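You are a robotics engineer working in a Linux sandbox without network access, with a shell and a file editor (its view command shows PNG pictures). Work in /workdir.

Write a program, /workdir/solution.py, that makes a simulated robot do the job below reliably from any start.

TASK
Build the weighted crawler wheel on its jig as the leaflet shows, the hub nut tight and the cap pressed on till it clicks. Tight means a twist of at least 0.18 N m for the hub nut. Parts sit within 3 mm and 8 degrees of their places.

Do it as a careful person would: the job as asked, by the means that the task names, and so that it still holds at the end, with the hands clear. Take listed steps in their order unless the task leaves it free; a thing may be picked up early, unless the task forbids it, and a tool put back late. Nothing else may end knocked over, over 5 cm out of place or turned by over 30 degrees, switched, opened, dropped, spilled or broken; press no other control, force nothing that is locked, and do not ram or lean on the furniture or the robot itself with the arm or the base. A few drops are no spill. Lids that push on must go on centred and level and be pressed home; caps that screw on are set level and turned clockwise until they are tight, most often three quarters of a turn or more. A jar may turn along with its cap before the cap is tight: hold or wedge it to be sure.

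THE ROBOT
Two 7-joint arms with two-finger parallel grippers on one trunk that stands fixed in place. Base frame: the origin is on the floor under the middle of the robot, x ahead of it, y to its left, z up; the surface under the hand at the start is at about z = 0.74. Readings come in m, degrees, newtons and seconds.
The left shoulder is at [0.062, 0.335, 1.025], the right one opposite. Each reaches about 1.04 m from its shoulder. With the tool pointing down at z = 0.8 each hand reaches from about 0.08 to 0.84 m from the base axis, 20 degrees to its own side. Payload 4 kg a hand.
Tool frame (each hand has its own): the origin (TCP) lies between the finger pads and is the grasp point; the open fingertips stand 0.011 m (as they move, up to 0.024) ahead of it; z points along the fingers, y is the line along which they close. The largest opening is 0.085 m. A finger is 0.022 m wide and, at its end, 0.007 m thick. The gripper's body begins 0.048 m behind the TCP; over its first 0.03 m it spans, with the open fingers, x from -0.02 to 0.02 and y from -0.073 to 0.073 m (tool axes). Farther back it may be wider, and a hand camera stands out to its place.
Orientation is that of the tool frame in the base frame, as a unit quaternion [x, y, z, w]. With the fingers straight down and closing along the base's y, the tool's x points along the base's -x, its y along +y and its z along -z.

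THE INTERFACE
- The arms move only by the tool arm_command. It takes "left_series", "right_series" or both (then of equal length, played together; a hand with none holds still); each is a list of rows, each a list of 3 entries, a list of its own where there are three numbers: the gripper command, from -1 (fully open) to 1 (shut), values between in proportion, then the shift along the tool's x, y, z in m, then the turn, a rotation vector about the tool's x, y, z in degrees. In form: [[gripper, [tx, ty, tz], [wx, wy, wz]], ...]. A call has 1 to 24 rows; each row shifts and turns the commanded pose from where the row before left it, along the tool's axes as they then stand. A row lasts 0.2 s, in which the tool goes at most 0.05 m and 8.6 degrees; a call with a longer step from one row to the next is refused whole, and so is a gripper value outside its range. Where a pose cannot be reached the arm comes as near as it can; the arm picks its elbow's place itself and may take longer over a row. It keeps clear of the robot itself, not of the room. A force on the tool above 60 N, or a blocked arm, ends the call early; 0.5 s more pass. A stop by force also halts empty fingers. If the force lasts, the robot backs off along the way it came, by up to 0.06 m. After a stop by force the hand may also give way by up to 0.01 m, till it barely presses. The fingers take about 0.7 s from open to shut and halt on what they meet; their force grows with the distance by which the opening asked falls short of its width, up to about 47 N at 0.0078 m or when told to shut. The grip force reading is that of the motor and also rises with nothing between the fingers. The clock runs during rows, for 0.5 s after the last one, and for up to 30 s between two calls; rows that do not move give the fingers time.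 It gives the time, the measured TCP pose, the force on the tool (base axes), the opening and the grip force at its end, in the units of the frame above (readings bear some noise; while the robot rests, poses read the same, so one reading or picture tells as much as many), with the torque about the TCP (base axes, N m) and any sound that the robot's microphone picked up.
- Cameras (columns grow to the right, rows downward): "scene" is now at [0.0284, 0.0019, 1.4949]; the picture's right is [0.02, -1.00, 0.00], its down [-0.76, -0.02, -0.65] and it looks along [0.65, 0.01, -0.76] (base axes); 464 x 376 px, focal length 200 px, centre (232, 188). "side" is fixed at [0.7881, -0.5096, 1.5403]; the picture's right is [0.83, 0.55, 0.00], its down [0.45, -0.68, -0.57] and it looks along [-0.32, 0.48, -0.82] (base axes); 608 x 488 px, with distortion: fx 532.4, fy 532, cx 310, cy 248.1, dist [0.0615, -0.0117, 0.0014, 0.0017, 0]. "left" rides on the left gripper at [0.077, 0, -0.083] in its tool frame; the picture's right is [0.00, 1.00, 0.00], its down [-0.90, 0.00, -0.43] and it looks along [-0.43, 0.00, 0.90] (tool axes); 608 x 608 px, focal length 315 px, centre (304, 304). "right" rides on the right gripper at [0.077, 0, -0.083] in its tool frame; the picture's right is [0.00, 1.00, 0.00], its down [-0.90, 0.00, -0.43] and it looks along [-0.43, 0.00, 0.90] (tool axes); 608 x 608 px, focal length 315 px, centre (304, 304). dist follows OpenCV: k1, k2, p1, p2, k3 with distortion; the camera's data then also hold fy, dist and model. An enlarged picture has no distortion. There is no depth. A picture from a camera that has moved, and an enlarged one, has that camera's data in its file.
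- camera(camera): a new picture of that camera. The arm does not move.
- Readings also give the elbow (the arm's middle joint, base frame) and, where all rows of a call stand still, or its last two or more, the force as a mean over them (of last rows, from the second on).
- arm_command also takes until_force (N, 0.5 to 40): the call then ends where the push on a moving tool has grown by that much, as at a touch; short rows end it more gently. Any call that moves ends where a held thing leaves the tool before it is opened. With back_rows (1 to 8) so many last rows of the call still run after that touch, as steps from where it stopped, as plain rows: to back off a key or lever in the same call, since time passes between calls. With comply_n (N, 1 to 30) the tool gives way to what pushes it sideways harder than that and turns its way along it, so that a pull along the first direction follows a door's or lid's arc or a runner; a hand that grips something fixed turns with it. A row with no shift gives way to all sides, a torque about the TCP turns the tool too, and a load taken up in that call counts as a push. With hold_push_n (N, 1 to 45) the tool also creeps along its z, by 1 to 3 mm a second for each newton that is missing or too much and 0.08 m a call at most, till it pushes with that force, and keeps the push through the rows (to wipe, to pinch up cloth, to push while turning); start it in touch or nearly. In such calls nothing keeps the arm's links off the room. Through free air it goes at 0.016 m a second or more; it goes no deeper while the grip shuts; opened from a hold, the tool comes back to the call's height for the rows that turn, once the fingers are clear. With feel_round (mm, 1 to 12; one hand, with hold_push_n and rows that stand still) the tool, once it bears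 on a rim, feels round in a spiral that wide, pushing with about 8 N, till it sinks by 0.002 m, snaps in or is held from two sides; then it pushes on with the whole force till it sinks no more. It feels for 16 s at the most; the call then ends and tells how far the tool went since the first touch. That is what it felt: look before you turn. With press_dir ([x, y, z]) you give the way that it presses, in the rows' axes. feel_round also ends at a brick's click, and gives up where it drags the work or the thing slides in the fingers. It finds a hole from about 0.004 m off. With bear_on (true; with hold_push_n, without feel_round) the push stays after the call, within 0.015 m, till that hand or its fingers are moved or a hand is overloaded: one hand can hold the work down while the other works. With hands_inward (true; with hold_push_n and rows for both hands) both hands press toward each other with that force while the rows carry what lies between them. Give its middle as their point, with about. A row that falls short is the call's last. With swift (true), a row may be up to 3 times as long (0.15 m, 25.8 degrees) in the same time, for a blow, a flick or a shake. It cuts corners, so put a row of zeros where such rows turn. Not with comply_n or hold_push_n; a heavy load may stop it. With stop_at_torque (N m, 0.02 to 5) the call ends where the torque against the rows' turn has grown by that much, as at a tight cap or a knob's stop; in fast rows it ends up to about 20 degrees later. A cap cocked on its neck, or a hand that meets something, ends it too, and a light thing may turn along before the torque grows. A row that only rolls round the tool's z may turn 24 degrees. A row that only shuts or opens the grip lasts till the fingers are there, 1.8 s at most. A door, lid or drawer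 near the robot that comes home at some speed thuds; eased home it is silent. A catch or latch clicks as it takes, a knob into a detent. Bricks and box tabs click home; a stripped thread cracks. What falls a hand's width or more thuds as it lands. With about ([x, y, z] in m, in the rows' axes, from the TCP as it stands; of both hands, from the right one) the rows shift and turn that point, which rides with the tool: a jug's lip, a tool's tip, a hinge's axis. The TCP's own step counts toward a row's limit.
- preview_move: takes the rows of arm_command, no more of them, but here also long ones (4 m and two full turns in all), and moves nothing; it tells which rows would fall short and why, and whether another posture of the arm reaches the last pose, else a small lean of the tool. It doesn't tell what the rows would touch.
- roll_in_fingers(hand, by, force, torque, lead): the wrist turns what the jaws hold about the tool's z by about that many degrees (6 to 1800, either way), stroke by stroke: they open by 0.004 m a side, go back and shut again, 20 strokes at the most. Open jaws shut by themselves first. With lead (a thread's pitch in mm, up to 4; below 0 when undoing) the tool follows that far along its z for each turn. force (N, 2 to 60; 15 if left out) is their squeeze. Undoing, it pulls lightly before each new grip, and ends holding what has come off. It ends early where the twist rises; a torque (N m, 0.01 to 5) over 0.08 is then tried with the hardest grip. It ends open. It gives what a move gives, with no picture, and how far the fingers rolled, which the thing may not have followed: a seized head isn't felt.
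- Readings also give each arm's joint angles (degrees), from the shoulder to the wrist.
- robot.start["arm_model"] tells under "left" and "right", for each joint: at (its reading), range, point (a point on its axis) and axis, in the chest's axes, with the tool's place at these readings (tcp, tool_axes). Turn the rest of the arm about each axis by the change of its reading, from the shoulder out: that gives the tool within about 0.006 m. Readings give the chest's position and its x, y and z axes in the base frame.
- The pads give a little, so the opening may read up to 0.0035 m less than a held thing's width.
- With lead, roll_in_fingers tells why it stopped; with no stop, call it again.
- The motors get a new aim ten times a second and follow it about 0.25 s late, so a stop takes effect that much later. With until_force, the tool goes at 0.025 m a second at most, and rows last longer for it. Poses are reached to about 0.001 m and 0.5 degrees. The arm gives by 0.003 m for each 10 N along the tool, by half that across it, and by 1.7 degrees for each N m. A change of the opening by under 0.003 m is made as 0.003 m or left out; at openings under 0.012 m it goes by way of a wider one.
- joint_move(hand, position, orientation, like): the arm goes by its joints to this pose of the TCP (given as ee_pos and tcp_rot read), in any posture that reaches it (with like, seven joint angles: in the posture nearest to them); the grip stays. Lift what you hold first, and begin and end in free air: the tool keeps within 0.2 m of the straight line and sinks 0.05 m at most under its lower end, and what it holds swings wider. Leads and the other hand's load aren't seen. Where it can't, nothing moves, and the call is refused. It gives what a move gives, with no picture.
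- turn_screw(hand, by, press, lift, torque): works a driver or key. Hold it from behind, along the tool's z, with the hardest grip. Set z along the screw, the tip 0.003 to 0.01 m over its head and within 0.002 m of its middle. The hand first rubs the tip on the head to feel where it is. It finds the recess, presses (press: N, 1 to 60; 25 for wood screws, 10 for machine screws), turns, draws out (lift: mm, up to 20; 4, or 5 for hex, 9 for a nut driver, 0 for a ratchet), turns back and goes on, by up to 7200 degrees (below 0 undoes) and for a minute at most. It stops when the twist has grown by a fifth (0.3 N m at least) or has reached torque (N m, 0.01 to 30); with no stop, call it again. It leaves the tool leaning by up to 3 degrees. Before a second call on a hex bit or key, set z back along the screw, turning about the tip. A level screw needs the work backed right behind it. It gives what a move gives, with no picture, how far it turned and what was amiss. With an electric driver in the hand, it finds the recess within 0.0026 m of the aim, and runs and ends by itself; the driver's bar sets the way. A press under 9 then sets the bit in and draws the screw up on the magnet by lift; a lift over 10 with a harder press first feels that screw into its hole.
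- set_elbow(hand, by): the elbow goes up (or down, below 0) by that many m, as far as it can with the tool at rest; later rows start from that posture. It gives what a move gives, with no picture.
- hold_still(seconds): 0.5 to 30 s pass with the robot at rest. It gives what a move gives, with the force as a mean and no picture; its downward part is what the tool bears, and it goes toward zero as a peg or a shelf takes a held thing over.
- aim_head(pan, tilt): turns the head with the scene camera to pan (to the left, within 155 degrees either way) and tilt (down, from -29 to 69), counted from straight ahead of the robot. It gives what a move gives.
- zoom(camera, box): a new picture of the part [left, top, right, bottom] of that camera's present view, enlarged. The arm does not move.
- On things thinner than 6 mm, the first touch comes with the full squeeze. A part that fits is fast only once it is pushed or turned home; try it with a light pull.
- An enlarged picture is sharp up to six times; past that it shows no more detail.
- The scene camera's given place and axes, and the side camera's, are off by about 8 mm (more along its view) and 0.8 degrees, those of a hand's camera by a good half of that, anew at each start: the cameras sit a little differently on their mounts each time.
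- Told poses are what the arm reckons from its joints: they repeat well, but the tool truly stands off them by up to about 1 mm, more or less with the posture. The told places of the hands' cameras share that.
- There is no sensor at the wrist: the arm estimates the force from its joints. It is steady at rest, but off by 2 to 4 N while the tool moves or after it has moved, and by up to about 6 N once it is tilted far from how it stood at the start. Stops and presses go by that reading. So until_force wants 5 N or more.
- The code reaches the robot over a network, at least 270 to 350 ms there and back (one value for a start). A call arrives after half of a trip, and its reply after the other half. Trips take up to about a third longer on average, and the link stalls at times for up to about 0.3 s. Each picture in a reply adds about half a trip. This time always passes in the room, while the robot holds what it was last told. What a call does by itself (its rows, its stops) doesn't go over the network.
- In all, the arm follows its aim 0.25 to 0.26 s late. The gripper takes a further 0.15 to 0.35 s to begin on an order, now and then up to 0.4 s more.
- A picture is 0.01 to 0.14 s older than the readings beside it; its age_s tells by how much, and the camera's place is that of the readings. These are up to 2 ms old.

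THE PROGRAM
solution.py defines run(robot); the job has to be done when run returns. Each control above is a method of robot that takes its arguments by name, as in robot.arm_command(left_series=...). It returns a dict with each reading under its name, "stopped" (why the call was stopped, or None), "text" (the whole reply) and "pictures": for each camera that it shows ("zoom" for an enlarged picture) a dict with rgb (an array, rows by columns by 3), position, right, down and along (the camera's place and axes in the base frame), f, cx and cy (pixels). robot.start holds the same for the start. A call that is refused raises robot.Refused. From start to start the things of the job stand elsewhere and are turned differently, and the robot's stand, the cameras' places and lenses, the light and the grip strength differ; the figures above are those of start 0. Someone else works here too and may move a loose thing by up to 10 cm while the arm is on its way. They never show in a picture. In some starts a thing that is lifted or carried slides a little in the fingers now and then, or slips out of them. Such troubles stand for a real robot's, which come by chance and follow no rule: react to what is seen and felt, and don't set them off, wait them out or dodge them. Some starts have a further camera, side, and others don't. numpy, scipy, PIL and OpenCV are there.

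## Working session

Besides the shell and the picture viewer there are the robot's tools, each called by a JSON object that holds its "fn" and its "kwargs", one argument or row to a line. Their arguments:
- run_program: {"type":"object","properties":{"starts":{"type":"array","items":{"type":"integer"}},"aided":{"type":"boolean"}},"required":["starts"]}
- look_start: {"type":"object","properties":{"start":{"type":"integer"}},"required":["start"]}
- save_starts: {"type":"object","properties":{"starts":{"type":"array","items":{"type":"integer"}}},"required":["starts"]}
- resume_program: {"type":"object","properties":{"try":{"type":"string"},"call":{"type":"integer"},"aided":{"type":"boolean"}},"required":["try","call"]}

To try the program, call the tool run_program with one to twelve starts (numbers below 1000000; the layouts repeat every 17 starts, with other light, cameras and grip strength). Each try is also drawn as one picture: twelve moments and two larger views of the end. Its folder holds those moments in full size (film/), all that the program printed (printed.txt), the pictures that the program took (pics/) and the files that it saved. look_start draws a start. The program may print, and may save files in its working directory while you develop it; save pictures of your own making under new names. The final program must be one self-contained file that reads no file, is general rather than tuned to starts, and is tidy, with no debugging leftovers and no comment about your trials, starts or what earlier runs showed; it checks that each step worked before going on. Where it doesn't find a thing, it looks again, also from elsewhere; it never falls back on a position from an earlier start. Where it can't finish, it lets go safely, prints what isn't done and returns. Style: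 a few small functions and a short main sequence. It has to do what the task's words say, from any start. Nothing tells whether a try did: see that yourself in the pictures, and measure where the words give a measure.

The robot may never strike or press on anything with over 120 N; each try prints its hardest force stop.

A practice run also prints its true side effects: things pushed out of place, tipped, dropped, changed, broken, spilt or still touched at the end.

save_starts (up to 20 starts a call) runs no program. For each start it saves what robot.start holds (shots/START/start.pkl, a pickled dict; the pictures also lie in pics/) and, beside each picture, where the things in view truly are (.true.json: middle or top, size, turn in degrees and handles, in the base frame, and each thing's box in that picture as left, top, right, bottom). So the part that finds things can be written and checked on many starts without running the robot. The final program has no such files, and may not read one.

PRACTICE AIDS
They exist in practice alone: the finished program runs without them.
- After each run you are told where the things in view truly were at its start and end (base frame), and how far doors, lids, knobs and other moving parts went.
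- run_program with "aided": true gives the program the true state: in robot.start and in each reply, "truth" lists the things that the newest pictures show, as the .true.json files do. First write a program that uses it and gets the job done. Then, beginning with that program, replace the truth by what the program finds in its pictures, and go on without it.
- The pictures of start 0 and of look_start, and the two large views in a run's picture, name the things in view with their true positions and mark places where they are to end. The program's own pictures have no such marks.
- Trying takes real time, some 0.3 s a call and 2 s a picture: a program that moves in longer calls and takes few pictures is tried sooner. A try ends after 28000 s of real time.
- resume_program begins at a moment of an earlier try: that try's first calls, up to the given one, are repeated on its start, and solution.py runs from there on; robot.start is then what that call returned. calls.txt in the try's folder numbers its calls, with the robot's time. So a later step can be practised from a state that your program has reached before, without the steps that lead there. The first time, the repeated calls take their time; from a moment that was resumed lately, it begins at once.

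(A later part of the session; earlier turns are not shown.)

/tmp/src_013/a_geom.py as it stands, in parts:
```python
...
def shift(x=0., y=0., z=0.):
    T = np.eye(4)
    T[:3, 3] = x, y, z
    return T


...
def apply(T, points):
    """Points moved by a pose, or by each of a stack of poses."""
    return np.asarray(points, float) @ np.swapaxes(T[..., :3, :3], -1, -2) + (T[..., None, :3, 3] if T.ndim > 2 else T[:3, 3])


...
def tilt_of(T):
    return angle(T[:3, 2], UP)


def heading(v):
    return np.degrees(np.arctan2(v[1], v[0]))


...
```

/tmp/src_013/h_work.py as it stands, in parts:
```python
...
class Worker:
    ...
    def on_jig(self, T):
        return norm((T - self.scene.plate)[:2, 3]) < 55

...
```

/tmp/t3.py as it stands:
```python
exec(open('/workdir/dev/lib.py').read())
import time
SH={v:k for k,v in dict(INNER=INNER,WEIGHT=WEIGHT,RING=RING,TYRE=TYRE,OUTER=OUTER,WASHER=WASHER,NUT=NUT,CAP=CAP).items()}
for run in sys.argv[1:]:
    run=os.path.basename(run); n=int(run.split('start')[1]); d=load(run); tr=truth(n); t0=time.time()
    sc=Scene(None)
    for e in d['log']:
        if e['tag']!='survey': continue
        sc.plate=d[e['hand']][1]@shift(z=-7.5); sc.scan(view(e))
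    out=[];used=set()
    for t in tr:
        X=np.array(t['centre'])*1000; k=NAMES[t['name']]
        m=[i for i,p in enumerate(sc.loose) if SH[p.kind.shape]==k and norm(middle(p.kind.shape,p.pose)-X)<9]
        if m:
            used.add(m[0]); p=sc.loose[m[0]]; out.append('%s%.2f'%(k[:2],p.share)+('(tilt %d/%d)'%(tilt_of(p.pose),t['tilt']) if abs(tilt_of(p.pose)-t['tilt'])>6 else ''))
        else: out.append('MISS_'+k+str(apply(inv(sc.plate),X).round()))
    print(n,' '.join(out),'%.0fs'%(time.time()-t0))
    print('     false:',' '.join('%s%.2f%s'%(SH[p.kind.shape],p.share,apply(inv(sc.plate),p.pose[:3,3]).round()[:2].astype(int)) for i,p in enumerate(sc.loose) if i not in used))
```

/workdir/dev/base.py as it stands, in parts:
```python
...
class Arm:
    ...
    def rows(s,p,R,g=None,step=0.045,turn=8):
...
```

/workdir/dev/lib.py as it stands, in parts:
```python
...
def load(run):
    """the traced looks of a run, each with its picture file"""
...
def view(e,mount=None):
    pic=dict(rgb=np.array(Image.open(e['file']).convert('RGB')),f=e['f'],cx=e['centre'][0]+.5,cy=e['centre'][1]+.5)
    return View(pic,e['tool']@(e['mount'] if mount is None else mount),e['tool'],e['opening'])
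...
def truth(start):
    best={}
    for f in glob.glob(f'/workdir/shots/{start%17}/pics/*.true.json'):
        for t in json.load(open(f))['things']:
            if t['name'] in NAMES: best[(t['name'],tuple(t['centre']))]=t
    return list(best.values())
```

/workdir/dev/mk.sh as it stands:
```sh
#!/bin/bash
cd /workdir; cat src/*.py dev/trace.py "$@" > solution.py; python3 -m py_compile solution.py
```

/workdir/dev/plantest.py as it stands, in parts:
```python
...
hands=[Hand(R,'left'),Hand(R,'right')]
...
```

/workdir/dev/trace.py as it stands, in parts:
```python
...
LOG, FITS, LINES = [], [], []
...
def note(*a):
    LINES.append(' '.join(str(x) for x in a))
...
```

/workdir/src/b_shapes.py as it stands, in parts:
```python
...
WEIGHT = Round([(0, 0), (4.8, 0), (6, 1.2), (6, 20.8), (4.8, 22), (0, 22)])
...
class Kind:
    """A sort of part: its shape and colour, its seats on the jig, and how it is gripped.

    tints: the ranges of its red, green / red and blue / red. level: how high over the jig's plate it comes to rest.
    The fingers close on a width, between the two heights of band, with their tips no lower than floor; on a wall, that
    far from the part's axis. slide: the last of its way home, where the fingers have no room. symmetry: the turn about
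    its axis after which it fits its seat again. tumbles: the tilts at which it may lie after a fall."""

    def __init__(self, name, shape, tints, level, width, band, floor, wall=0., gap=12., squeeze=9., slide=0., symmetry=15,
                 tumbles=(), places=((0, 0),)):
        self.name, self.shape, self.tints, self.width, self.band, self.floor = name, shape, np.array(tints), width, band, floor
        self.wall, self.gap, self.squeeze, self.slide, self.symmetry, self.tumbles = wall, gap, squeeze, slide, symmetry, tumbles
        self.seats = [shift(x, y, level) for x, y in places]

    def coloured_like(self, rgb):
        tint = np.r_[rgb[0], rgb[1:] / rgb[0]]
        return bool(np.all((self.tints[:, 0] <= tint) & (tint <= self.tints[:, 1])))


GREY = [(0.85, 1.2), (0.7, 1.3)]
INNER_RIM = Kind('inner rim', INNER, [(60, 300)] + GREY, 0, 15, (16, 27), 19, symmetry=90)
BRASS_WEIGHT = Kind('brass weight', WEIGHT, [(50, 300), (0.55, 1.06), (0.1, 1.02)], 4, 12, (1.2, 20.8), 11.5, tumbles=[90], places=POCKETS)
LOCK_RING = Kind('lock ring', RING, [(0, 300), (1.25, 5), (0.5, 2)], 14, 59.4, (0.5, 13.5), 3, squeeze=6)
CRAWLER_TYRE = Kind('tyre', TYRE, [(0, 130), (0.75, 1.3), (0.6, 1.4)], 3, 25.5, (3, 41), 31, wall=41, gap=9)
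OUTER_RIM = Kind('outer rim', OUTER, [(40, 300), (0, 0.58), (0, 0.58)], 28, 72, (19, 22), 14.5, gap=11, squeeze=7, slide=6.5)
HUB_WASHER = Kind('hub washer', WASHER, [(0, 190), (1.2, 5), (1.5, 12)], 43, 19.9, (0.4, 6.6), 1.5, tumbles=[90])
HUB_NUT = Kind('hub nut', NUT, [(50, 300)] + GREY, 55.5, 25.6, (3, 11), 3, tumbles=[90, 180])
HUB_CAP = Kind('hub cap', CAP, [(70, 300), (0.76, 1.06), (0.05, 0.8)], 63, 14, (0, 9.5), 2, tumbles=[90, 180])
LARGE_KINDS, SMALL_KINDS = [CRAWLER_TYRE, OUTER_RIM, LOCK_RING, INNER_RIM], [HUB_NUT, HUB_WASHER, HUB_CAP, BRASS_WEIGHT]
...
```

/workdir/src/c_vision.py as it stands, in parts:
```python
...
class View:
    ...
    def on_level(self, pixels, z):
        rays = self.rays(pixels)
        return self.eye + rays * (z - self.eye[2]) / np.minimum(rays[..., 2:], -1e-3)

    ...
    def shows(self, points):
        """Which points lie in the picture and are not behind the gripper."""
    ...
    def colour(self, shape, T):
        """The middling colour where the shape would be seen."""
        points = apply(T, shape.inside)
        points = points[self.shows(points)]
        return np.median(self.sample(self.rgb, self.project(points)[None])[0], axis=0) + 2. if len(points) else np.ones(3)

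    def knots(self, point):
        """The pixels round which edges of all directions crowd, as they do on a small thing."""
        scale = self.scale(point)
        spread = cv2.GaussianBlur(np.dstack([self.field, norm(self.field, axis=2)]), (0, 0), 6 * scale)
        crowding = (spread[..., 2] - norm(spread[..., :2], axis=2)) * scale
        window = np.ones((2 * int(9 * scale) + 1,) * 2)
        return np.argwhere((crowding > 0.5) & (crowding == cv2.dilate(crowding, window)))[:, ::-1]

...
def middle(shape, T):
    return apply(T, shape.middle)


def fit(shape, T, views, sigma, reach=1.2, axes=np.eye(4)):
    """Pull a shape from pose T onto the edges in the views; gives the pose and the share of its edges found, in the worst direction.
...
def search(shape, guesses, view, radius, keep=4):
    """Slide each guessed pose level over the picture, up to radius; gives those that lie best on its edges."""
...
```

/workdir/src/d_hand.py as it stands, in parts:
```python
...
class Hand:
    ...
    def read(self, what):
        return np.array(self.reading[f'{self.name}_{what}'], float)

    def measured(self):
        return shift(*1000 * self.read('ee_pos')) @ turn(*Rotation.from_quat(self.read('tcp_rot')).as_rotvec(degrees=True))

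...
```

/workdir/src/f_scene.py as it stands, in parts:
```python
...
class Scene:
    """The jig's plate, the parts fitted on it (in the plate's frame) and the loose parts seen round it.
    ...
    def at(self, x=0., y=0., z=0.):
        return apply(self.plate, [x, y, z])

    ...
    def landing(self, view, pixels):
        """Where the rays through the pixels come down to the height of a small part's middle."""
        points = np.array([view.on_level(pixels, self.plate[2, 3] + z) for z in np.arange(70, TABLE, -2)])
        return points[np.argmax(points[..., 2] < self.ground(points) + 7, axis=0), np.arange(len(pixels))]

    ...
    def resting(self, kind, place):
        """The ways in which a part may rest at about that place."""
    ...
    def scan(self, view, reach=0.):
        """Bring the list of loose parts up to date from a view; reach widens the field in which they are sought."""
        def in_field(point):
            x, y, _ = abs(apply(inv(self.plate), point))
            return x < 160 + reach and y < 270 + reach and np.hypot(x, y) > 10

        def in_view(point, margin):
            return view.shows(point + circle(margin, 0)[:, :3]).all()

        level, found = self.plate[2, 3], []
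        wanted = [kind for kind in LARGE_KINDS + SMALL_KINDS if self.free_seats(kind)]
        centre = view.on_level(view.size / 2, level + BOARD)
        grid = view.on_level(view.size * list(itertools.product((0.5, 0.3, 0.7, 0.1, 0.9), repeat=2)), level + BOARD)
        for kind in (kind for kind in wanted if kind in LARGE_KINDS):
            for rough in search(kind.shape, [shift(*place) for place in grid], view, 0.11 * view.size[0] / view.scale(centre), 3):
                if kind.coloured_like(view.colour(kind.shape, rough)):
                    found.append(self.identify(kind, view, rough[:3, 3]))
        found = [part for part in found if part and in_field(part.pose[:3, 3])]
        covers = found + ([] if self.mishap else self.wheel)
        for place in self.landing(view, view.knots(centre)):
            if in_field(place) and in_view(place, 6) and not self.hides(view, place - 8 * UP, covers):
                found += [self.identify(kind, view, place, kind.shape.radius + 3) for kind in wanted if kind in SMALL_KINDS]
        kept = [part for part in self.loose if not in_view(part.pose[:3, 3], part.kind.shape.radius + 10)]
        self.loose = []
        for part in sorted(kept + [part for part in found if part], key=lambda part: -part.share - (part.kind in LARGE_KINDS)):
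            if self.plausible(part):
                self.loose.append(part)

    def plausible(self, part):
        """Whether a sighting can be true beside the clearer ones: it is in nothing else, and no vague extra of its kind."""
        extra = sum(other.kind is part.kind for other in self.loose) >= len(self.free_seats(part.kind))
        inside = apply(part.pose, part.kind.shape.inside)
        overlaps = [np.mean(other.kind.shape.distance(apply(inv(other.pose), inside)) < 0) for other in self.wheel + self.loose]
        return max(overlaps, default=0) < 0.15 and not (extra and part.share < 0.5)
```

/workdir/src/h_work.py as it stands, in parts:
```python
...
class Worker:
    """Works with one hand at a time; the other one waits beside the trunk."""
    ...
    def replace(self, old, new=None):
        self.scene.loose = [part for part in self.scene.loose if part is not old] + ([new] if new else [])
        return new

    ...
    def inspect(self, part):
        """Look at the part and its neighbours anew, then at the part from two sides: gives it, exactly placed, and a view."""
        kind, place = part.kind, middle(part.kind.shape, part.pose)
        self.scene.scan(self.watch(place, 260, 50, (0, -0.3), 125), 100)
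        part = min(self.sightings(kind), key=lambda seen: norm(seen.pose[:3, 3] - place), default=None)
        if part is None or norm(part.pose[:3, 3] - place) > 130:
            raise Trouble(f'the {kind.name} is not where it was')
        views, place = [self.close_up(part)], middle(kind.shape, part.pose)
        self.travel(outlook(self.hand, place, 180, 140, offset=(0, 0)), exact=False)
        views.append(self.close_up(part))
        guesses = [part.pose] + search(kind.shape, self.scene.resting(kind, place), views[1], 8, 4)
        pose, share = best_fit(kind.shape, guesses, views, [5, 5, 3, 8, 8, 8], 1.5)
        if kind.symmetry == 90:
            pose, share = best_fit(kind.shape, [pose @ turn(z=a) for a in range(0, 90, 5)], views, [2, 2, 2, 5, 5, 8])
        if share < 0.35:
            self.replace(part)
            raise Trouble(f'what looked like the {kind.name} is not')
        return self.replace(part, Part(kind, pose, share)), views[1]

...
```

```bash
cd /workdir && python3 - <<'E'
def sub(path, old, new):
    s=open(path).read()
    assert s.count(old)==1, (path, old, s.count(old))
    open(path,'w').write(s.replace(old,new))
p='src/b_shapes.py'
sub(p,"green / red and blue / red","green / red and blue / green")
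sub(p,"rgb[1:] / rgb[0]]","rgb[1:] / rgb[:2]]")
sub(p,"GREY = [(0.85, 1.2), (0.7, 1.3)]","GREY = [(0.8, 1.2), (0.8, 1.2)]")
sub(p,"(0.55, 1.06), (0.1, 1.02)]","(0.52, 1.06), (0.2, 1)]")
sub(p,"(1.25, 5), (0.5, 2)]","(1.25, 5), (0.3, 0.9)]")
sub(p,"(0.75, 1.3), (0.6, 1.4)]","(0.75, 1.3), (0.7, 1.3)]")
sub(p,"(0, 0.58), (0, 0.58)]","(0, 0.58), (0, 1.5)]")
sub(p,"(1.2, 5), (1.5, 12)]","(1.2, 5), (1.1, 3.5)]")
sub(p,"(0.76, 1.06), (0.05, 0.8)]","(0.74, 1.06), (0.05, 0.68)]")
p='src/h_work.py'
sub(p,"        if share < 0.35:\n            self.replace(part)","        if share < (0.45 if self.scene.on_jig(place) else 0.35):\n            self.replace(part)")
E
cat > dev/drops.py <<'E'

# ---- DEV: drops made on purpose, to practise the recovery
DROP = dict(rows=None, rng=None, done=collections.Counter(), P=0.6)
_pick2 = Worker.pick
def _drop_pick(self, part, view, plan):
    if DROP['rng'] is None: DROP['rng'] = np.random.default_rng(int(abs(self.hands[0].mount[:3, 3]).sum() * 1e6) % 10 ** 8)
    DROP['rows'] = None
    tr = min((t for t in LOG[-1]['truth']), key=lambda t: norm(1000 * np.array(t['centre']) - middle(part.kind.shape, part.pose)), default=None)
    note('   TRUE', tr and (tr['name'], 1000 * np.array(tr['centre']) - self.scene.at(), tr['tilt']), 'est', middle(part.kind.shape, part.pose) - self.scene.at(), '%.0f' % tilt_of(part.pose))
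    _pick2(self, part, view, plan)
    key = len(self.scene.fitted)
    DROP['done'][key] += 1
    if DROP['done'][key] == 1 and DROP['rng'].random() < DROP['P']:
        DROP['rows'], DROP['worker'] = int(DROP['rng'].integers(1, 10)), self
Worker.pick = _drop_pick
_play2 = Hand.play
def _drop_play(self, rows, **o):
    if DROP['rows'] is not None and DROP['worker'].load and not o:
        for k, row in enumerate(rows):
            DROP['rows'] -= bool(any(row[1]))
            if DROP['rows'] <= 0:
                DROP['rows'] = None
                g = max(-1., 1 - 2 * (self.opening + 7) / 85)
                kind = DROP['worker'].load.kind
                _play2(self, rows[:k] + [[g] + r[1:] for r in rows[k:k + 3]] + [[g, [0, 0, 0], [0, 0, 0]]] * 3)
                note('!! DROP', kind.name, 'hand at', self.measured()[:3, 3] - self.plate[:3, 3])
                self.reading['stopped'] = 'dropped on purpose'
                return 'dropped on purpose'
    return _play2(self, rows, **o)
Hand.play = _drop_play
E
sed -i 's/TROUBLE\\|SLID/DROP\\|TROUBLE\\|SLID/' dev/sum.sh; dev/mk.sh dev/drops.py; python3 /tmp/t3.py runs/007_start17 runs/007_start23; python3 dev/plantest.py runs/007_start19
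```

```text
17 IN0.62 WE0.59 WE0.40(tilt 26/90) WE0.63 WE0.64 RI0.74 TY0.93 OU0.78 WA0.57(tilt 12/0) NU0.74 CA0.73 20s
     false: 
23 IN0.61 WE0.59 WE0.63 WE0.64 WE0.59 RI0.74 TY0.91 OU0.78 WA0.57 NU0.56 CA0.46 24s
     false: 
19 3s washer l c4.6 lean0/0/0 st655/655 roll49/50 at [ -64. -140.  -10.] axis [0. 0. 1.] -> [-0.  0. 43.] axis [0. 0. 1.] 0s
   ub nut l c5.7 lean8/10/8 st702/633 roll53/56 at [102.  13. -15.] axis [-0.04 -0.03  1.  ] -> [-0.  0. 56.] axis [0. 0. 1.] 0s
   ub cap r c5.7 lean7/7/7 st698/706 roll95/173 at [  69. -225.  -10.] axis [0. 0. 1.] -> [-0.  0. 63.] axis [0. 0. 1.] 0s
```

```bash
cd /workdir && cat > /tmp/t18.py <<'E'
exec(open('/workdir/dev/lib.py').read())
d=load('007_start17'); X=np.array([t['centre'] for t in truth(0) if t['tilt']==90][0])*1000; ims=[]
for e in d['log']:
    if e['tag']!='survey': continue
    sc=Scene(d[e['hand']][1]@shift(z=-7.5)); v=view(e)
    if not v.shows(X[None])[0]: continue
    centre=v.on_level(v.size/2,746)
    for place in sc.landing(v,v.knots(centre)):
        if norm(place-X)<20:
            print(e['i'],place-X)
            for T in search(WEIGHT,sc.resting(BRASS_WEIGHT,place),v,9,6):
                c=v.colour(WEIGHT,T); p,s=fit(WEIGHT,T,[v],[5,5,1.5,4,4,8]); print('   ',middle(WEIGHT,T)-X,'%.0f %.0f'%(tilt_of(T),heading(T[:,2])),c,BRASS_WEIGHT.coloured_like(c),'%.2f'%s)
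E
python3 /tmp/t18.py
```

```text
9 [-11.19   1.3   -0.27]
    [-1.5   1.52  5.73] 90 180 [182.  145.5  70. ] True 0.35
    [-1.5   1.52  5.73] 90 0 [169.5 134.   63. ] True 0.35
    [-2.1   1.74  5.73] 22 0 [175. 139.  66.] True 0.40
    [-2.1   1.74  5.6 ] 32 0 [167.5 133.   62. ] True 0.52
    [-1.61  1.52 10.73] 0 0 [182.5 144.5  68.5] True 0.26
    [-6.56  1.79  5.49] 12 180 [158.5 124.   58. ] True 0.26
9 [13.95  4.22 -0.27]
    [ 2.23  5.74 -0.27] 90 15 [129. 101.  49.] True 0.15
    [ 2.23  5.74 -0.27] 90 -165 [130.  102.   51.5] True 0.15
    [1.62 7.26 4.73] 0 0 [127.  99.  61.] True 0.07
    [ 5.64  9.45 -0.27] 90 -90 [136.5 120.  102.5] True 0.08
    [ 5.64  9.45 -0.27] 90 90 [136.  122.  101.5] True 0.08
    [ 8.63 -7.68 -0.27] 90 -75 [174.  167.5 158. ] True 0.07
```

```bash
cd /workdir && sed -i 's/self.identify(kind, view, place, kind.shape.radius + 3)/self.identify(kind, view, place, 16)/' src/f_scene.py && (python3 /tmp/t3.py runs/007_start1[4789] runs/007_start2[01] > /tmp/a.txt 2>&1 & python3 /tmp/t3.py runs/007_start2[2-7] > /tmp/b.txt 2>&1; wait; cat /tmp/a.txt /tmp/b.txt | grep -v "false: $")
```

```text
14 IN0.51 WE0.81 WE0.61 WE0.65 WE0.67 RI0.71 TY0.91 OU0.80 WA0.57 NU0.70 CA0.82 26s
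17 IN0.62 WE0.59 WE0.64 WE0.63 WE0.64 RI0.74 TY0.93 OU0.78 WA0.57(tilt 12/0) NU0.74 CA0.73 21s
18 IN0.79 WE0.78 WE0.74 WE0.51 WE0.55 RI0.72 TY0.91 OU0.89 WA0.63 NU0.66 CA0.75 23s
19 IN0.81 WE0.54 WE0.60 WE0.93 WE0.45 RI0.63 TY0.90 OU0.81 WA0.55 NU0.53 CA0.81 23s
20 IN0.55 WE0.59 WE0.59 WE0.72 WE0.71 RI0.74 TY0.85 OU0.89 WA0.65 NU0.66(tilt 20/0) CA0.75 22s
21 IN0.65 WE0.62 WE0.82 WE0.79 WE0.78 RI0.68 TY0.86 OU0.86 WA0.61 NU0.81 CA0.81 20s
22 IN0.54 WE0.66 WE0.72 WE0.71 WE0.71 RI0.75 TY0.96 OU0.86 WA0.63 NU0.70 CA0.85 22s
23 IN0.61 WE0.59 WE0.63 WE0.64 WE0.59 RI0.74 TY0.91 OU0.78 WA0.57 NU0.56 CA0.46 25s
24 IN0.82 WE0.52 WE0.77 WE0.62 WE0.68 RI0.73 TY0.92 OU0.90 WA0.67 NU0.67 CA0.83 19s
25 IN0.78 WE0.62 WE0.61 WE0.71 WE0.62 RI0.71 TY0.91 OU0.85 WA0.56(tilt 12/0) NU0.66 CA0.66 27s
26 IN0.59 WE0.67 WE0.79 WE0.83 WE0.73 RI0.72 TY0.88 OU0.84 WA0.59(tilt 10/0) NU0.54 CA0.78 21s
     false: CAP0.55[45 38]
27 IN0.64 WE0.61 WE0.62 WE0.80 WE0.66 RI0.71 TY0.90 OU0.88 WA0.56 NU0.68 CA0.72 25s
```

```bash
cd /workdir && python3 - <<'E'
def sub(path, old, new):
    s=open(path).read()
    assert s.count(old)==1, (path, old, s.count(old))
    open(path,'w').write(s.replace(old,new))
p='src/f_scene.py'
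sub(p,'''        """Whether a sighting can be true beside the clearer ones: it is in nothing else, and no vague extra of its kind."""
''','''        """Whether a sighting can be true: it overlaps no clearer one, is no vague extra of its kind, and no corner block of the jig."""
        block = all(32 < abs(c) < 50 for c in apply(inv(self.plate), middle(part.kind.shape, part.pose))[:2])
''')
sub(p,"and not (extra and part.share < 0.5)","and not (extra and part.share < 0.5) and not block")
E
python3 /tmp/t3.py runs/007_start26; dev/mk.sh dev/drops.py
```

```text
26 IN0.59 WE0.67 WE0.79 WE0.83 WE0.73 RI0.72 TY0.88 OU0.84 WA0.59(tilt 10/0) NU0.54 CA0.78 22s
     false: CAP0.55[45 38]
```

{"fn": "run_program", "kwargs": {
  "starts": [30,32,33,38,25,26],
  "aided": true
}}

```text
start 30: the program ran to its end; ended at 2982 s after 1098 calls; force stops 0; side effects: none; picture: runs/015_start30/film.png
truly, at the start (base frame, m): inner rim middle [0.493, 0.225, 0.778], turned 86.0 degrees; brass weight middle [0.506, 0.001, 0.757], turned 172.0 degrees; brass weight middle [0.506, 0.08, 0.757], turned 121.0 degrees; brass weight middle [0.516, 0.155, 0.757], turned -179.0 degrees; brass weight middle [0.691, 0.164, 0.757], turned 60.0 degrees; green lock ring middle [0.488, 0.383, 0.751], turned -49.0 degrees; crawler tyre middle [0.665, 0.31, 0.768], turned -90.0 degrees; outer rim middle [0.723, -0.03, 0.757], turned 2.0 degrees; hub washer middle [0.573, 0.025, 0.749], turned 92.0 degrees; hub nut middle [0.749, 0.132, 0.745], turned -151.0 degrees; hub cap middle [0.696, 0.215, 0.752], turned -17.0 degrees; folded club t-shirt middle [0.551, -0.228, 0.771], turned -89.0 degrees; caddy middle [0.532, 0.517, 0.757], turned -90.0 degrees; folded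 club t-shirt middle [0.549, -0.236, 0.75], turned -91.0 degrees; wheel jig middle [0.615, 0.155, 0.755], turned -90.0 degrees; wheel kit board middle [0.615, 0.155, 0.745], turned -90.0 degrees
truly, at the end (base frame, m): inner rim middle [0.616, 0.155, 0.789], turned -1.0 degrees; brass weight middle [0.635, 0.155, 0.771], turned -70.0 degrees; brass weight middle [0.615, 0.136, 0.771], turned 104.0 degrees; brass weight middle [0.616, 0.174, 0.771], turned 134.0 degrees; brass weight middle [0.597, 0.155, 0.771], turned 44.0 degrees; green lock ring middle [0.615, 0.155, 0.777], turned 158.0 degrees; crawler tyre middle [0.615, 0.156, 0.781], turned 49.0 degrees; outer rim middle [0.616, 0.155, 0.795], turned -28.0 degrees; hub washer middle [0.617, 0.138, 0.796], turned -28.0 degrees; hub nut middle [0.749, 0.132, 0.745], turned -151.0 degrees; hub cap middle [0.696, 0.215, 0.752], turned -17.0 degrees; folded club t-shirt middle [0.551, -0.228, 0.771], turned -89.0 degrees; folded club t-shirt middle [0.549, -0.236, 0.75], turned -91.0 degrees; caddy middle [0.532, 0.517, 0.757], turned -90.0 degrees; wheel jig middle [0.615, 0.155, 0.755], turned -90.0 degrees; wheel kit board middle [0.615, 0.155, 0.745], turned -90.0 degrees
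truly, parts that move: bit case lid turns from 0 (shut) to 180 (open) degrees: 180 at the start, 180 to 180 on the way, 180 at the end
Trying again: dropped on purpose.
Trying again: dropped on purpose.
Trying again: dropped on purpose.
Trying again: dropped on purpose.
Trying again: stopped in row 8 (left hand): the held thing left the tool; the commanded pose is now the measured one.
Trying again: the brass weight is not where it was.
Trying again: the brass weight is not where it was.
Trying again: dropped on purpose.
Trying again: dropped on purpose.
Trying again: the hub washer is not where it was.
Trying again: the hub washer is not where it was.
Trying again: the hub washer is not where it was.
Trying again: the hub washer is not where it was.
Trying again: the hub washer is not where it was.
Trying again: the hub washer is not where it was.
Trying again: the hub washer is not where it was.
Trying again: the hub washer is not where it was.
Trying again: the hub washer is not where it was.
Stopped: it did not work in several tries. Not done: fit the hub washer, fit the hub nut, tighten the hub nut, fit the hub cap, press the cap home.

start 32: the program ran to its end; ended at 2174 s after 864 calls; force stops 0; side effects: none; picture: runs/015_start32/film.png
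truly, at the start (base frame, m): inner rim middle [0.517, 0.064, 0.779], turned -8.0 degrees; brass weight middle [0.556, -0.211, 0.757], turned 88.0 degrees; brass weight middle [0.657, -0.153, 0.757], turned -25.0 degrees; brass weight middle [0.565, -0.275, 0.757], turned -46.0 degrees; brass weight middle [0.713, -0.187, 0.757], turned 66.0 degrees; green lock ring middle [0.491, 0.163, 0.751], turned -107.0 degrees; crawler tyre middle [0.687, 0.112, 0.768], turned 119.0 degrees; outer rim middle [0.712, -0.066, 0.757], turned 95.0 degrees; hub washer middle [0.606, -0.271, 0.749], turned -86.0 degrees; hub nut middle [0.535, -0.044, 0.751], turned 166.0 degrees; hub cap middle [0.623, -0.119, 0.752], turned -97.0 degrees; folded club t-shirt middle [0.551, -0.428, 0.771], turned -89.0 degrees; caddy middle [0.532, 0.317, 0.757], turned -90.0 degrees; folded club t-shirt middle [0.549, -0.436, 0.75], turned -91.0 degrees; transponder middle [0.665, 0.26, 0.748], turned -102.0 degrees; stopwatch middle [0.671, 0.337, 0.748], turned -82.0 degrees
truly, at the end (base frame, m): inner rim middle [0.615, -0.045, 0.789], turned 180.0 degrees; brass weight middle [0.615, -0.064, 0.771], turned -41.0 degrees; brass weight middle [0.615, -0.026, 0.771], turned -85.0 degrees; brass weight middle [0.635, -0.045, 0.771], turned -92.0 degrees; brass weight middle [0.597, -0.044, 0.771], turned 49.0 degrees; green lock ring middle [0.615, -0.045, 0.777], turned -4.0 degrees; crawler tyre middle [0.616, -0.045, 0.781], turned -66.0 degrees; outer rim middle [0.615, -0.045, 0.795], turned 23.0 degrees; hub washer middle [0.619, -0.027, 0.797], turned -128.0 degrees; hub nut middle [0.535, -0.044, 0.751], turned 166.0 degrees; hub cap middle [0.623, -0.119, 0.752], turned -97.0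 degrees; caddy middle [0.532, 0.317, 0.757], turned -90.0 degrees; folded club t-shirt middle [0.551, -0.428, 0.771], turned -89.0 degrees; folded club t-shirt middle [0.549, -0.436, 0.75], turned -91.0 degrees
Trying again: dropped on purpose.
Trying again: stopped in row 1 (left hand): the held thing left the tool; the commanded pose is now the measured one.
Trying again: dropped on purpose.
Trying again: dropped on purpose.
Trying again: the brass weight is not where it was.
Trying again: the brass weight is not where it was.
Trying again: the brass weight is not where it was.
Trying again: the lock ring is not where it was.
Trying again: stopped in row 7 (left hand): the held thing left the tool; the commanded pose is now the measured one.
Trying again: dropped on purpose.
Trying again: dropped on purpose.
Stopped: no loose hub washer was found. Not done: fit the hub washer, fit the hub nut, tighten the hub nut, fit the hub cap, press the cap home.

start 33: the program ran to its end; ended at 1533 s after 633 calls; force stops 0; side effects: none; picture: runs/015_start33/film.png
truly, at the start (base frame, m): inner rim middle [0.526, 0.228, 0.779], turned -76.0 degrees; brass weight middle [0.523, -0.12, 0.757], turned 126.0 degrees; brass weight middle [0.749, 0.148, 0.751], turned 32.0 degrees; brass weight middle [0.698, 0.072, 0.757], turned 60.0 degrees; brass weight middle [0.527, 0.09, 0.757], turned 158.0 degrees; green lock ring middle [0.555, 0.315, 0.753], turned -90.0 degrees; crawler tyre middle [0.679, 0.299, 0.768], turned -87.0 degrees; outer rim middle [0.679, -0.069, 0.757], turned -148.0 degrees; hub washer middle [0.717, 0.015, 0.749], turned 41.0 degrees; hub nut middle [0.536, 0.132, 0.751], turned 139.0 degrees; hub cap middle [0.592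, -0.05, 0.752], turned -52.0 degrees; wheel jig middle [0.615, 0.105, 0.755], turned -90.0 degrees; folded club t-shirt middle [0.551, -0.278, 0.771], turned -89.0 degrees; caddy middle [0.532, 0.467, 0.757], turned -90.0 degrees; wheel kit board middle [0.615, 0.105, 0.745], turned -90.0 degrees; folded club t-shirt middle [0.549, -0.286, 0.75], turned -91.0 degrees
truly, at the end (base frame, m): inner rim middle [0.614, 0.105, 0.789], turned -90.0 degrees; brass weight middle [0.634, 0.104, 0.771], turned 105.0 degrees; brass weight middle [0.614, 0.124, 0.771], turned -88.0 degrees; brass weight middle [0.591, 0.107, 0.775], turned 59.0 degrees; brass weight middle [0.524, 0.091, 0.757], turned 157.0 degrees; green lock ring middle [0.555, 0.315, 0.753], turned -90.0 degrees; crawler tyre middle [0.679, 0.299, 0.768], turned -87.0 degrees; outer rim middle [0.679, -0.069, 0.757], turned -148.0 degrees; hub washer middle [0.717, 0.015, 0.749], turned 41.0 degrees; hub nut middle [0.536, 0.132, 0.751], turned 139.0 degrees; hub cap middle [0.592, -0.05, 0.752], turned -52.0 degrees; folded club t-shirt middle [0.551, -0.278, 0.771], turned -89.0 degrees; folded club t-shirt middle [0.549, -0.286, 0.75], turned -91.0 degrees; caddy middle [0.532, 0.467, 0.757], turned -90.0 degrees
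Trying again: the fingers missed the brass weight.
Trying again: dropped on purpose.
Trying again: dropped on purpose.
Trying again: what looked like the brass weight is not.
Trying again: what looked like the brass weight is not.
Trying again: what looked like the brass weight is not.
Trying again: what looked like the brass weight is not.
Trying again: what looked like the brass weight is not.
Trying again: what looked like the brass weight is not.
Trying again: the left hand fell short.
Trying again: the left hand fell short.
Trying again: the left hand fell short.
Stopped: it did not work in several tries. Not done: fit the brass weight, fit the brass weight, fit the lock ring, fit the tyre, fit the outer rim, fit the hub washer, fit the hub nut, tighten the hub nut, fit the hub cap, press the cap home.

start 38: the program ran to its end; ended at 1905 s after 655 calls; force stops 0; side effects: none; picture: runs/015_start38/film.png
truly, at the start (base frame, m): inner rim middle [0.517, -0.013, 0.779], turned 80.0 degrees; brass weight middle [0.485, -0.131, 0.751], turned -164.0 degrees; brass weight middle [0.603, -0.114, 0.757], turned 143.0 degrees; brass weight middle [0.712, -0.118, 0.757], turned -69.0 degrees; brass weight middle [0.695, 0.045, 0.757], turned -163.0 degrees; green lock ring middle [0.531, 0.332, 0.753], turned -73.0 degrees; crawler tyre middle [0.665, 0.26, 0.768], turned -90.0 degrees; outer rim middle [0.711, -0.017, 0.757], turned 89.0 degrees; hub washer middle [0.496, 0.058, 0.747], turned -31.0 degrees; hub nut middle [0.734, 0.091, 0.749], turned 136.0 degrees; hub cap middle [0.532, 0.111, 0.752], turned 95.0 degrees; folded club t-shirt middle [0.551, -0.278, 0.771], turned -89.0 degrees; folded club t-shirt middle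 [0.549, -0.286, 0.75], turned -91.0 degrees; wheel jig middle [0.615, 0.105, 0.755], turned -90.0 degrees; caddy middle [0.532, 0.467, 0.757], turned -90.0 degrees; wheel kit board middle [0.615, 0.105, 0.745], turned -90.0 degrees
truly, at the end (base frame, m): inner rim middle [0.615, 0.105, 0.789], turned 0.0 degrees; brass weight middle [0.634, 0.104, 0.771], turned 14.0 degrees; brass weight middle [0.595, 0.105, 0.771], turned 83.0 degrees; brass weight middle [0.615, 0.085, 0.771], turned -53.0 degrees; brass weight middle [0.618, 0.123, 0.775], turned -145.0 degrees; green lock ring middle [0.531, 0.332, 0.753], turned -73.0 degrees; crawler tyre middle [0.665, 0.26, 0.768], turned -90.0 degrees; outer rim middle [0.711, -0.017, 0.757], turned 89.0 degrees; hub washer middle [0.496, 0.058, 0.747], turned -31.0 degrees; hub nut middle [0.734, 0.091, 0.749], turned 136.0 degrees; hub cap middle [0.532, 0.111, 0.752], turned 95.0 degrees; folded club t-shirt middle [0.551, -0.278, 0.771], turned -89.0 degrees; folded club t-shirt middle [0.549, -0.286, 0.75], turned -91.0 degrees; caddy middle [0.532, 0.467, 0.757], turned -90.0 degrees
Trying again: dropped on purpose.
Trying again: dropped on purpose.
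Trying again: the brass weight is not where it was.
Trying again: the brass weight is not where it was.
Trying again: what looked like the brass weight is not.
Trying again: the brass weight is not where it was.
Trying again: what looked like the brass weight is not.
Trying again: the brass weight is not where it was.
Trying again: the brass weight is not where it was.
Trying again: what looked like the brass weight is not.
Trying again: the brass weight is not where it was.
Trying again: the brass weight is not where it was.
Stopped: it did not work in several tries. Not done: fit the brass weight, fit the lock ring, fit the tyre, fit the outer rim, fit the hub washer, fit the hub nut, tighten the hub nut, fit the hub cap, press the cap home.

start 25: the program ran to its end; ended at 2351 s after 910 calls; force stops 0; side effects: none; picture: runs/015_start25/film.png
truly, at the start (base frame, m): inner rim middle [0.577, 0.243, 0.779], turned 151.0 degrees; brass weight middle [0.737, -0.139, 0.757], turned 126.0 degrees; brass weight middle [0.674, -0.128, 0.757], turned 85.0 degrees; brass weight middle [0.581, -0.016, 0.757], turned -88.0 degrees; brass weight middle [0.668, -0.023, 0.757], turned -6.0 degrees; green lock ring middle [0.77, 0.037, 0.753], turned 3.0 degrees; crawler tyre middle [0.729, 0.252, 0.768], turned -25.0 degrees; outer rim middle [0.542, -0.082, 0.755], turned 177.0 degrees; hub washer middle [0.557, 0.054, 0.749], turned 45.0 degrees; hub nut middle [0.627, -0.071, 0.751], turned -163.0 degrees; hub cap middle [0.704, -0.121, 0.752], turned -5.0 degrees; folded club t-shirt middle [0.601, -0.328, 0.771], turned -89.0 degrees; folded club t-shirt middle [0.599, -0.336, 0.75], turned -91.0 degrees; wheel jig middle [0.665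, 0.055, 0.755], turned -90.0 degrees; wheel kit board middle [0.665, 0.055, 0.745], turned -90.0 degrees; caddy middle [0.582, 0.417, 0.757], turned -90.0 degrees
truly, at the end (base frame, m): inner rim middle [0.665, 0.054, 0.789], turned 90.0 degrees; brass weight middle [0.666, 0.073, 0.771], turned -165.0 degrees; brass weight middle [0.647, 0.055, 0.771], turned 70.0 degrees; brass weight middle [0.665, 0.035, 0.771], turned 165.0 degrees; brass weight middle [0.684, 0.054, 0.771], turned 82.0 degrees; green lock ring middle [0.664, 0.053, 0.777], turned -62.0 degrees; crawler tyre middle [0.694, 0.111, 0.79], turned -3.0 degrees; outer rim middle [0.542, -0.082, 0.755], turned 177.0 degrees; hub washer middle [0.557, 0.054, 0.749], turned 45.0 degrees; hub nut middle [0.627, -0.071, 0.751], turned -163.0 degrees; hub cap middle [0.691, -0.132, 0.752], turned -17.0 degrees; folded club t-shirt middle [0.601, -0.328, 0.771], turned -89.0 degrees; folded club t-shirt middle [0.599, -0.336, 0.75], turned -91.0 degrees; caddy middle [0.582, 0.417, 0.757], turned -90.0 degrees
Trying again: dropped on purpose.
Trying again: dropped on purpose.
Trying again: dropped on purpose.
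Trying again: dropped on purpose.
Trying again: the tyre is not where it was.
Trying again: the tyre is not where it was.
Trying again: the tyre is not where it was.
Trying again: the tyre is not where it was.
Trying again: the tyre is not where it was.
Trying again: the tyre is not where it was.
Trying again: the tyre is not where it was.
Trying again: the tyre is not where it was.
Trying again: the tyre is not where it was.
Stopped: it did not work in several tries. Not done: fit the tyre, fit the outer rim, fit the hub washer, fit the hub nut, tighten the hub nut, fit the hub cap, press the cap home.

start 26: the program ran to its end; ended at 1715 s after 772 calls; force stops 0; side effects: none; picture: runs/015_start26/film.png
truly, at the start (base frame, m): inner rim middle [0.427, -0.048, 0.777], turned -73.0 degrees; brass weight middle [0.488, 0.102, 0.757], turned 32.0 degrees; brass weight middle [0.672, -0.085, 0.757], turned -178.0 degrees; brass weight middle [0.654, -0.261, 0.757], turned -157.0 degrees; brass weight middle [0.526, 0.029, 0.757], turned -126.0 degrees; green lock ring middle [0.505, 0.165, 0.753], turned -90.0 degrees; crawler tyre middle [0.615, 0.11, 0.768], turned -90.0 degrees; outer rim middle [0.592, -0.217, 0.757], turned 94.0 degrees; hub washer middle [0.43, 0.157, 0.743], turned -179.0 degrees; hub nut middle [0.69, -0.005, 0.747], turned -17.0 degrees; hub cap middle [0.688, -0.288, 0.746], turned 114.0 degrees; transponder middle [0.615, 0.26, 0.748], turned -102.0 degrees; caddy middle [0.482, 0.317, 0.757], turned -90.0 degrees; folded club t-shirt middle [0.501, -0.428, 0.771], turned -89.0 degrees; stopwatch middle [0.621, 0.337, 0.748], turned -82.0 degrees; thermometer middle [0.699, 0.26, 0.749], turned -84.0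 degrees
truly, at the end (base frame, m): inner rim middle [0.565, -0.046, 0.789], turned 178.0 degrees; brass weight middle [0.547, -0.045, 0.771], turned 164.0 degrees; brass weight middle [0.566, -0.027, 0.771], turned -168.0 degrees; brass weight middle [0.584, -0.047, 0.771], turned 63.0 degrees; brass weight middle [0.565, -0.065, 0.771], turned -114.0 degrees; green lock ring middle [0.564, -0.046, 0.777], turned -132.0 degrees; crawler tyre middle [0.565, -0.046, 0.781], turned -141.0 degrees; outer rim middle [0.565, -0.046, 0.795], turned -9.0 degrees; hub washer middle [0.565, -0.046, 0.802], turned 98.0 degrees; hub nut middle [0.565, -0.046, 0.811], turned -159.0 degrees; hub cap middle [0.565, -0.046, 0.824], turned 29.0 degrees; caddy middle [0.482, 0.317, 0.757], turned -90.0 degrees; folded club t-shirt middle [0.501, -0.428, 0.771], turned -89.0 degrees; folded club t-shirt middle [0.499, -0.436, 0.75], turned -91.0 degrees; transponder middle [0.615, 0.26, 0.748], turned -102.0 degrees; stopwatch middle [0.621, 0.337, 0.748], turned -82.0 degrees
Trying again: dropped on purpose.
Trying again: dropped on purpose.
Trying again: dropped on purpose.
Trying again: dropped on purpose.
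Trying again: dropped on purpose.
Trying again: dropped on purpose.
The wheel is built.
```

```bash
cd /workdir; for r in runs/015_*; do echo "== $r"; grep -n "DROP\|left the tool\|TRUE\|missed" $r/trace.txt | grep -v TROUBLE | grep -A1 "DROP\|left the tool" | grep -v "^--" | tr -s ' ' | cut -c1-150; done
```

```text
== runs/015_start25
9:!! DROP inner rim hand at [-48.82 94.07 66.98]
17: TRUE ('inner rim', array([-52.22, 100.77, 23.38]), 0) est [-52.42 101.98 23.08] 0
41:!! DROP brass weight hand at [-32.52 -35.83 118.08]
48: TRUE ('brass weight', array([ 8.48, -183.24, 1.2 ]), 0) est [ 8.91 -183.03 0.83] 0
71:!! DROP brass weight hand at [ 46.58 -135.54 95.5 ]
78: TRUE ('brass weight', array([ 2.78, -78.23, 1.38]), 0) est [ 3.13 -77.78 1.63] 0
194:!! DROP tyre hand at [ -2.62 77.57 157.48]
== runs/015_start26
25:!! DROP brass weight hand at [ 84.54 -201.69 102.45]
32: TRUE ('brass weight', array([ 89.04, -215.49, 1.45]), 0) est [ 89.47 -216.12 1.2 ] 0
73:!! DROP brass weight hand at [-31.06 43.77 101.99]
80: TRUE ('brass weight', array([-77.16, 147.27, 1.49]), 0) est [-77.04 147.19 0.96] 0
134:!! DROP lock ring hand at [-19.36 127.27 70.89]
141: TRUE ('green lock ring', array([-35.16, 156.27, -2.51]), 0) est [-35.37 156.05 -3.74] 0
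202:!! DROP hub washer hand at [-79.06 116.57 72.39]
209: TRUE ('hub washer', array([-93.16, 140.27, -6.51]), 0) est [-92.5 139.76 -6.17] 1
232:!! DROP hub nut hand at [106.24 33.77 83.49]
239: TRUE None est [147.35 33.12 -10.88] 180
314:!! DROP hub cap hand at [ 14.84 -29.29 120.05]
321: TRUE ('hub cap', array([ 16.84, -67.73, -3.51]), 0) est [ 16.87 -67.48 -3.39] 0
== runs/015_start30
27:!! DROP brass weight hand at [-49.33 -39.57 118.17]
35: TRUE ('brass weight', array([-109.23, -153.27, 1.37]), 0) est [-108.96 -153.97 1.45] 0
59:!! DROP brass weight hand at [ 69.97 10.73 101.87]
66: TRUE ('brass weight', array([-99.23, 0.73, 1.37]), 0) est [-99.06 0.03 1.48] 0
92:!! DROP brass weight hand at [-19.33 0.93 84.07]
99: TRUE ('brass weight', array([-84.23, -48.27, -3.63]), 90) est [-84.11 -49.46 -3.89] 90
105:!! DROP brass weight hand at [ -30.23 -119.97 39.97]
112: TRUE ('brass weight', array([ -49.23, -124.27, -3.63]), 90) est [ -48.44 -125.34 -3.52] 90
132: [l t=828] stopped in row 8 (left hand): the held thing left the tool F [-0.7 1.6 -0.6] p [547.5 192.1 824.7] w 2.6
150: TRUE ('brass weight', array([-64.23, 49.73, -3.63]), 90) est [-63.89 49.03 -3.89] 90
200:!! DROP lock ring hand at [-50.53 121.23 78.87]
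207: TRUE ('green lock ring', array([-72.23, 155.73, -2.63]), 0) est [-72.75 155.66 -3.48] 0
266:!! DROP hub washer hand at [ -1.43 0.13 127.87]
== runs/015_start32
8:!! DROP inner rim hand at [-73.2 95. 59.2]
15: TRUE ('inner rim', array([-84.1, 101.5, 23.4]), 0) est [-83.5 101.45 23.13] 0
21: [l t=303] stopped in row 1 (left hand): the held thing left the tool F [-0.4 0.2 -0.4] p [533.2 56.2 809.7] w 6.9
28: TRUE ('inner rim', array([-83.1, 101.5, 23.4]), 0) est [-82.9 101.41 23.02] 0
68:!! DROP brass weight hand at [-29.33 -72.69 117.92]
75: TRUE ('brass weight', array([ 41.17, -106.59, 1.22]), 0) est [ 41.78 -107.73 1.47] 0
115:!! DROP brass weight hand at [-61.53 26.51 44.62]
137: TRUE ('brass weight', array([-231.1, 27.5, -9.6]), 90) est [-230.45 27.59 -9.51] 90
183: [l t=1529] stopped in row 7 (left hand): the held thing left the tool F [ 0.5 -0.7 0.2] p [558.3 57.3 838.2] w 54.1
190: TRUE ('green lock ring', array([-94.1, 139.5, -2.6]), 0) est [-93.84 139.49 -3.31] 0
214:!! DROP tyre hand at [ -3.1 79.1 156.7]
221: TRUE ('crawler tyre', array([ 25.9, 106.5, 12.4]), 0) est [ 26.09 105.11 12.56] 0
262:!! DROP hub washer hand at [ -0.83 0.71 127.82]
== runs/015_start33
39:!! DROP brass weight hand at [-16.37 -35.93 101.5 ]
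46: TRUE ('brass weight', array([-12.74, -84.04, 1.84]), 0) est [-13.44 -85.46 1.69] 0
93:!! DROP brass weight hand at [-18.54 0.36 84.34]
136: TRUE ('brass weight', array([-87.74, -14.04, 1.84]), 0) est [-88.08 -15.05 1.36] 0
== runs/015_start38
27:!! DROP brass weight hand at [-56.32 -79.47 103.17]
34: TRUE ('brass weight', array([ -71.94, -107.54, 1.37]), 0) est [ -72.08 -107.37 1.48] 0
77:!! DROP brass weight hand at [ 0.36 17.66 84.77]
84: TRUE ('brass weight', array([ 96.78, -223.27, 1.27]), 0) est [ 96.95 -223. 1. ] 0
```

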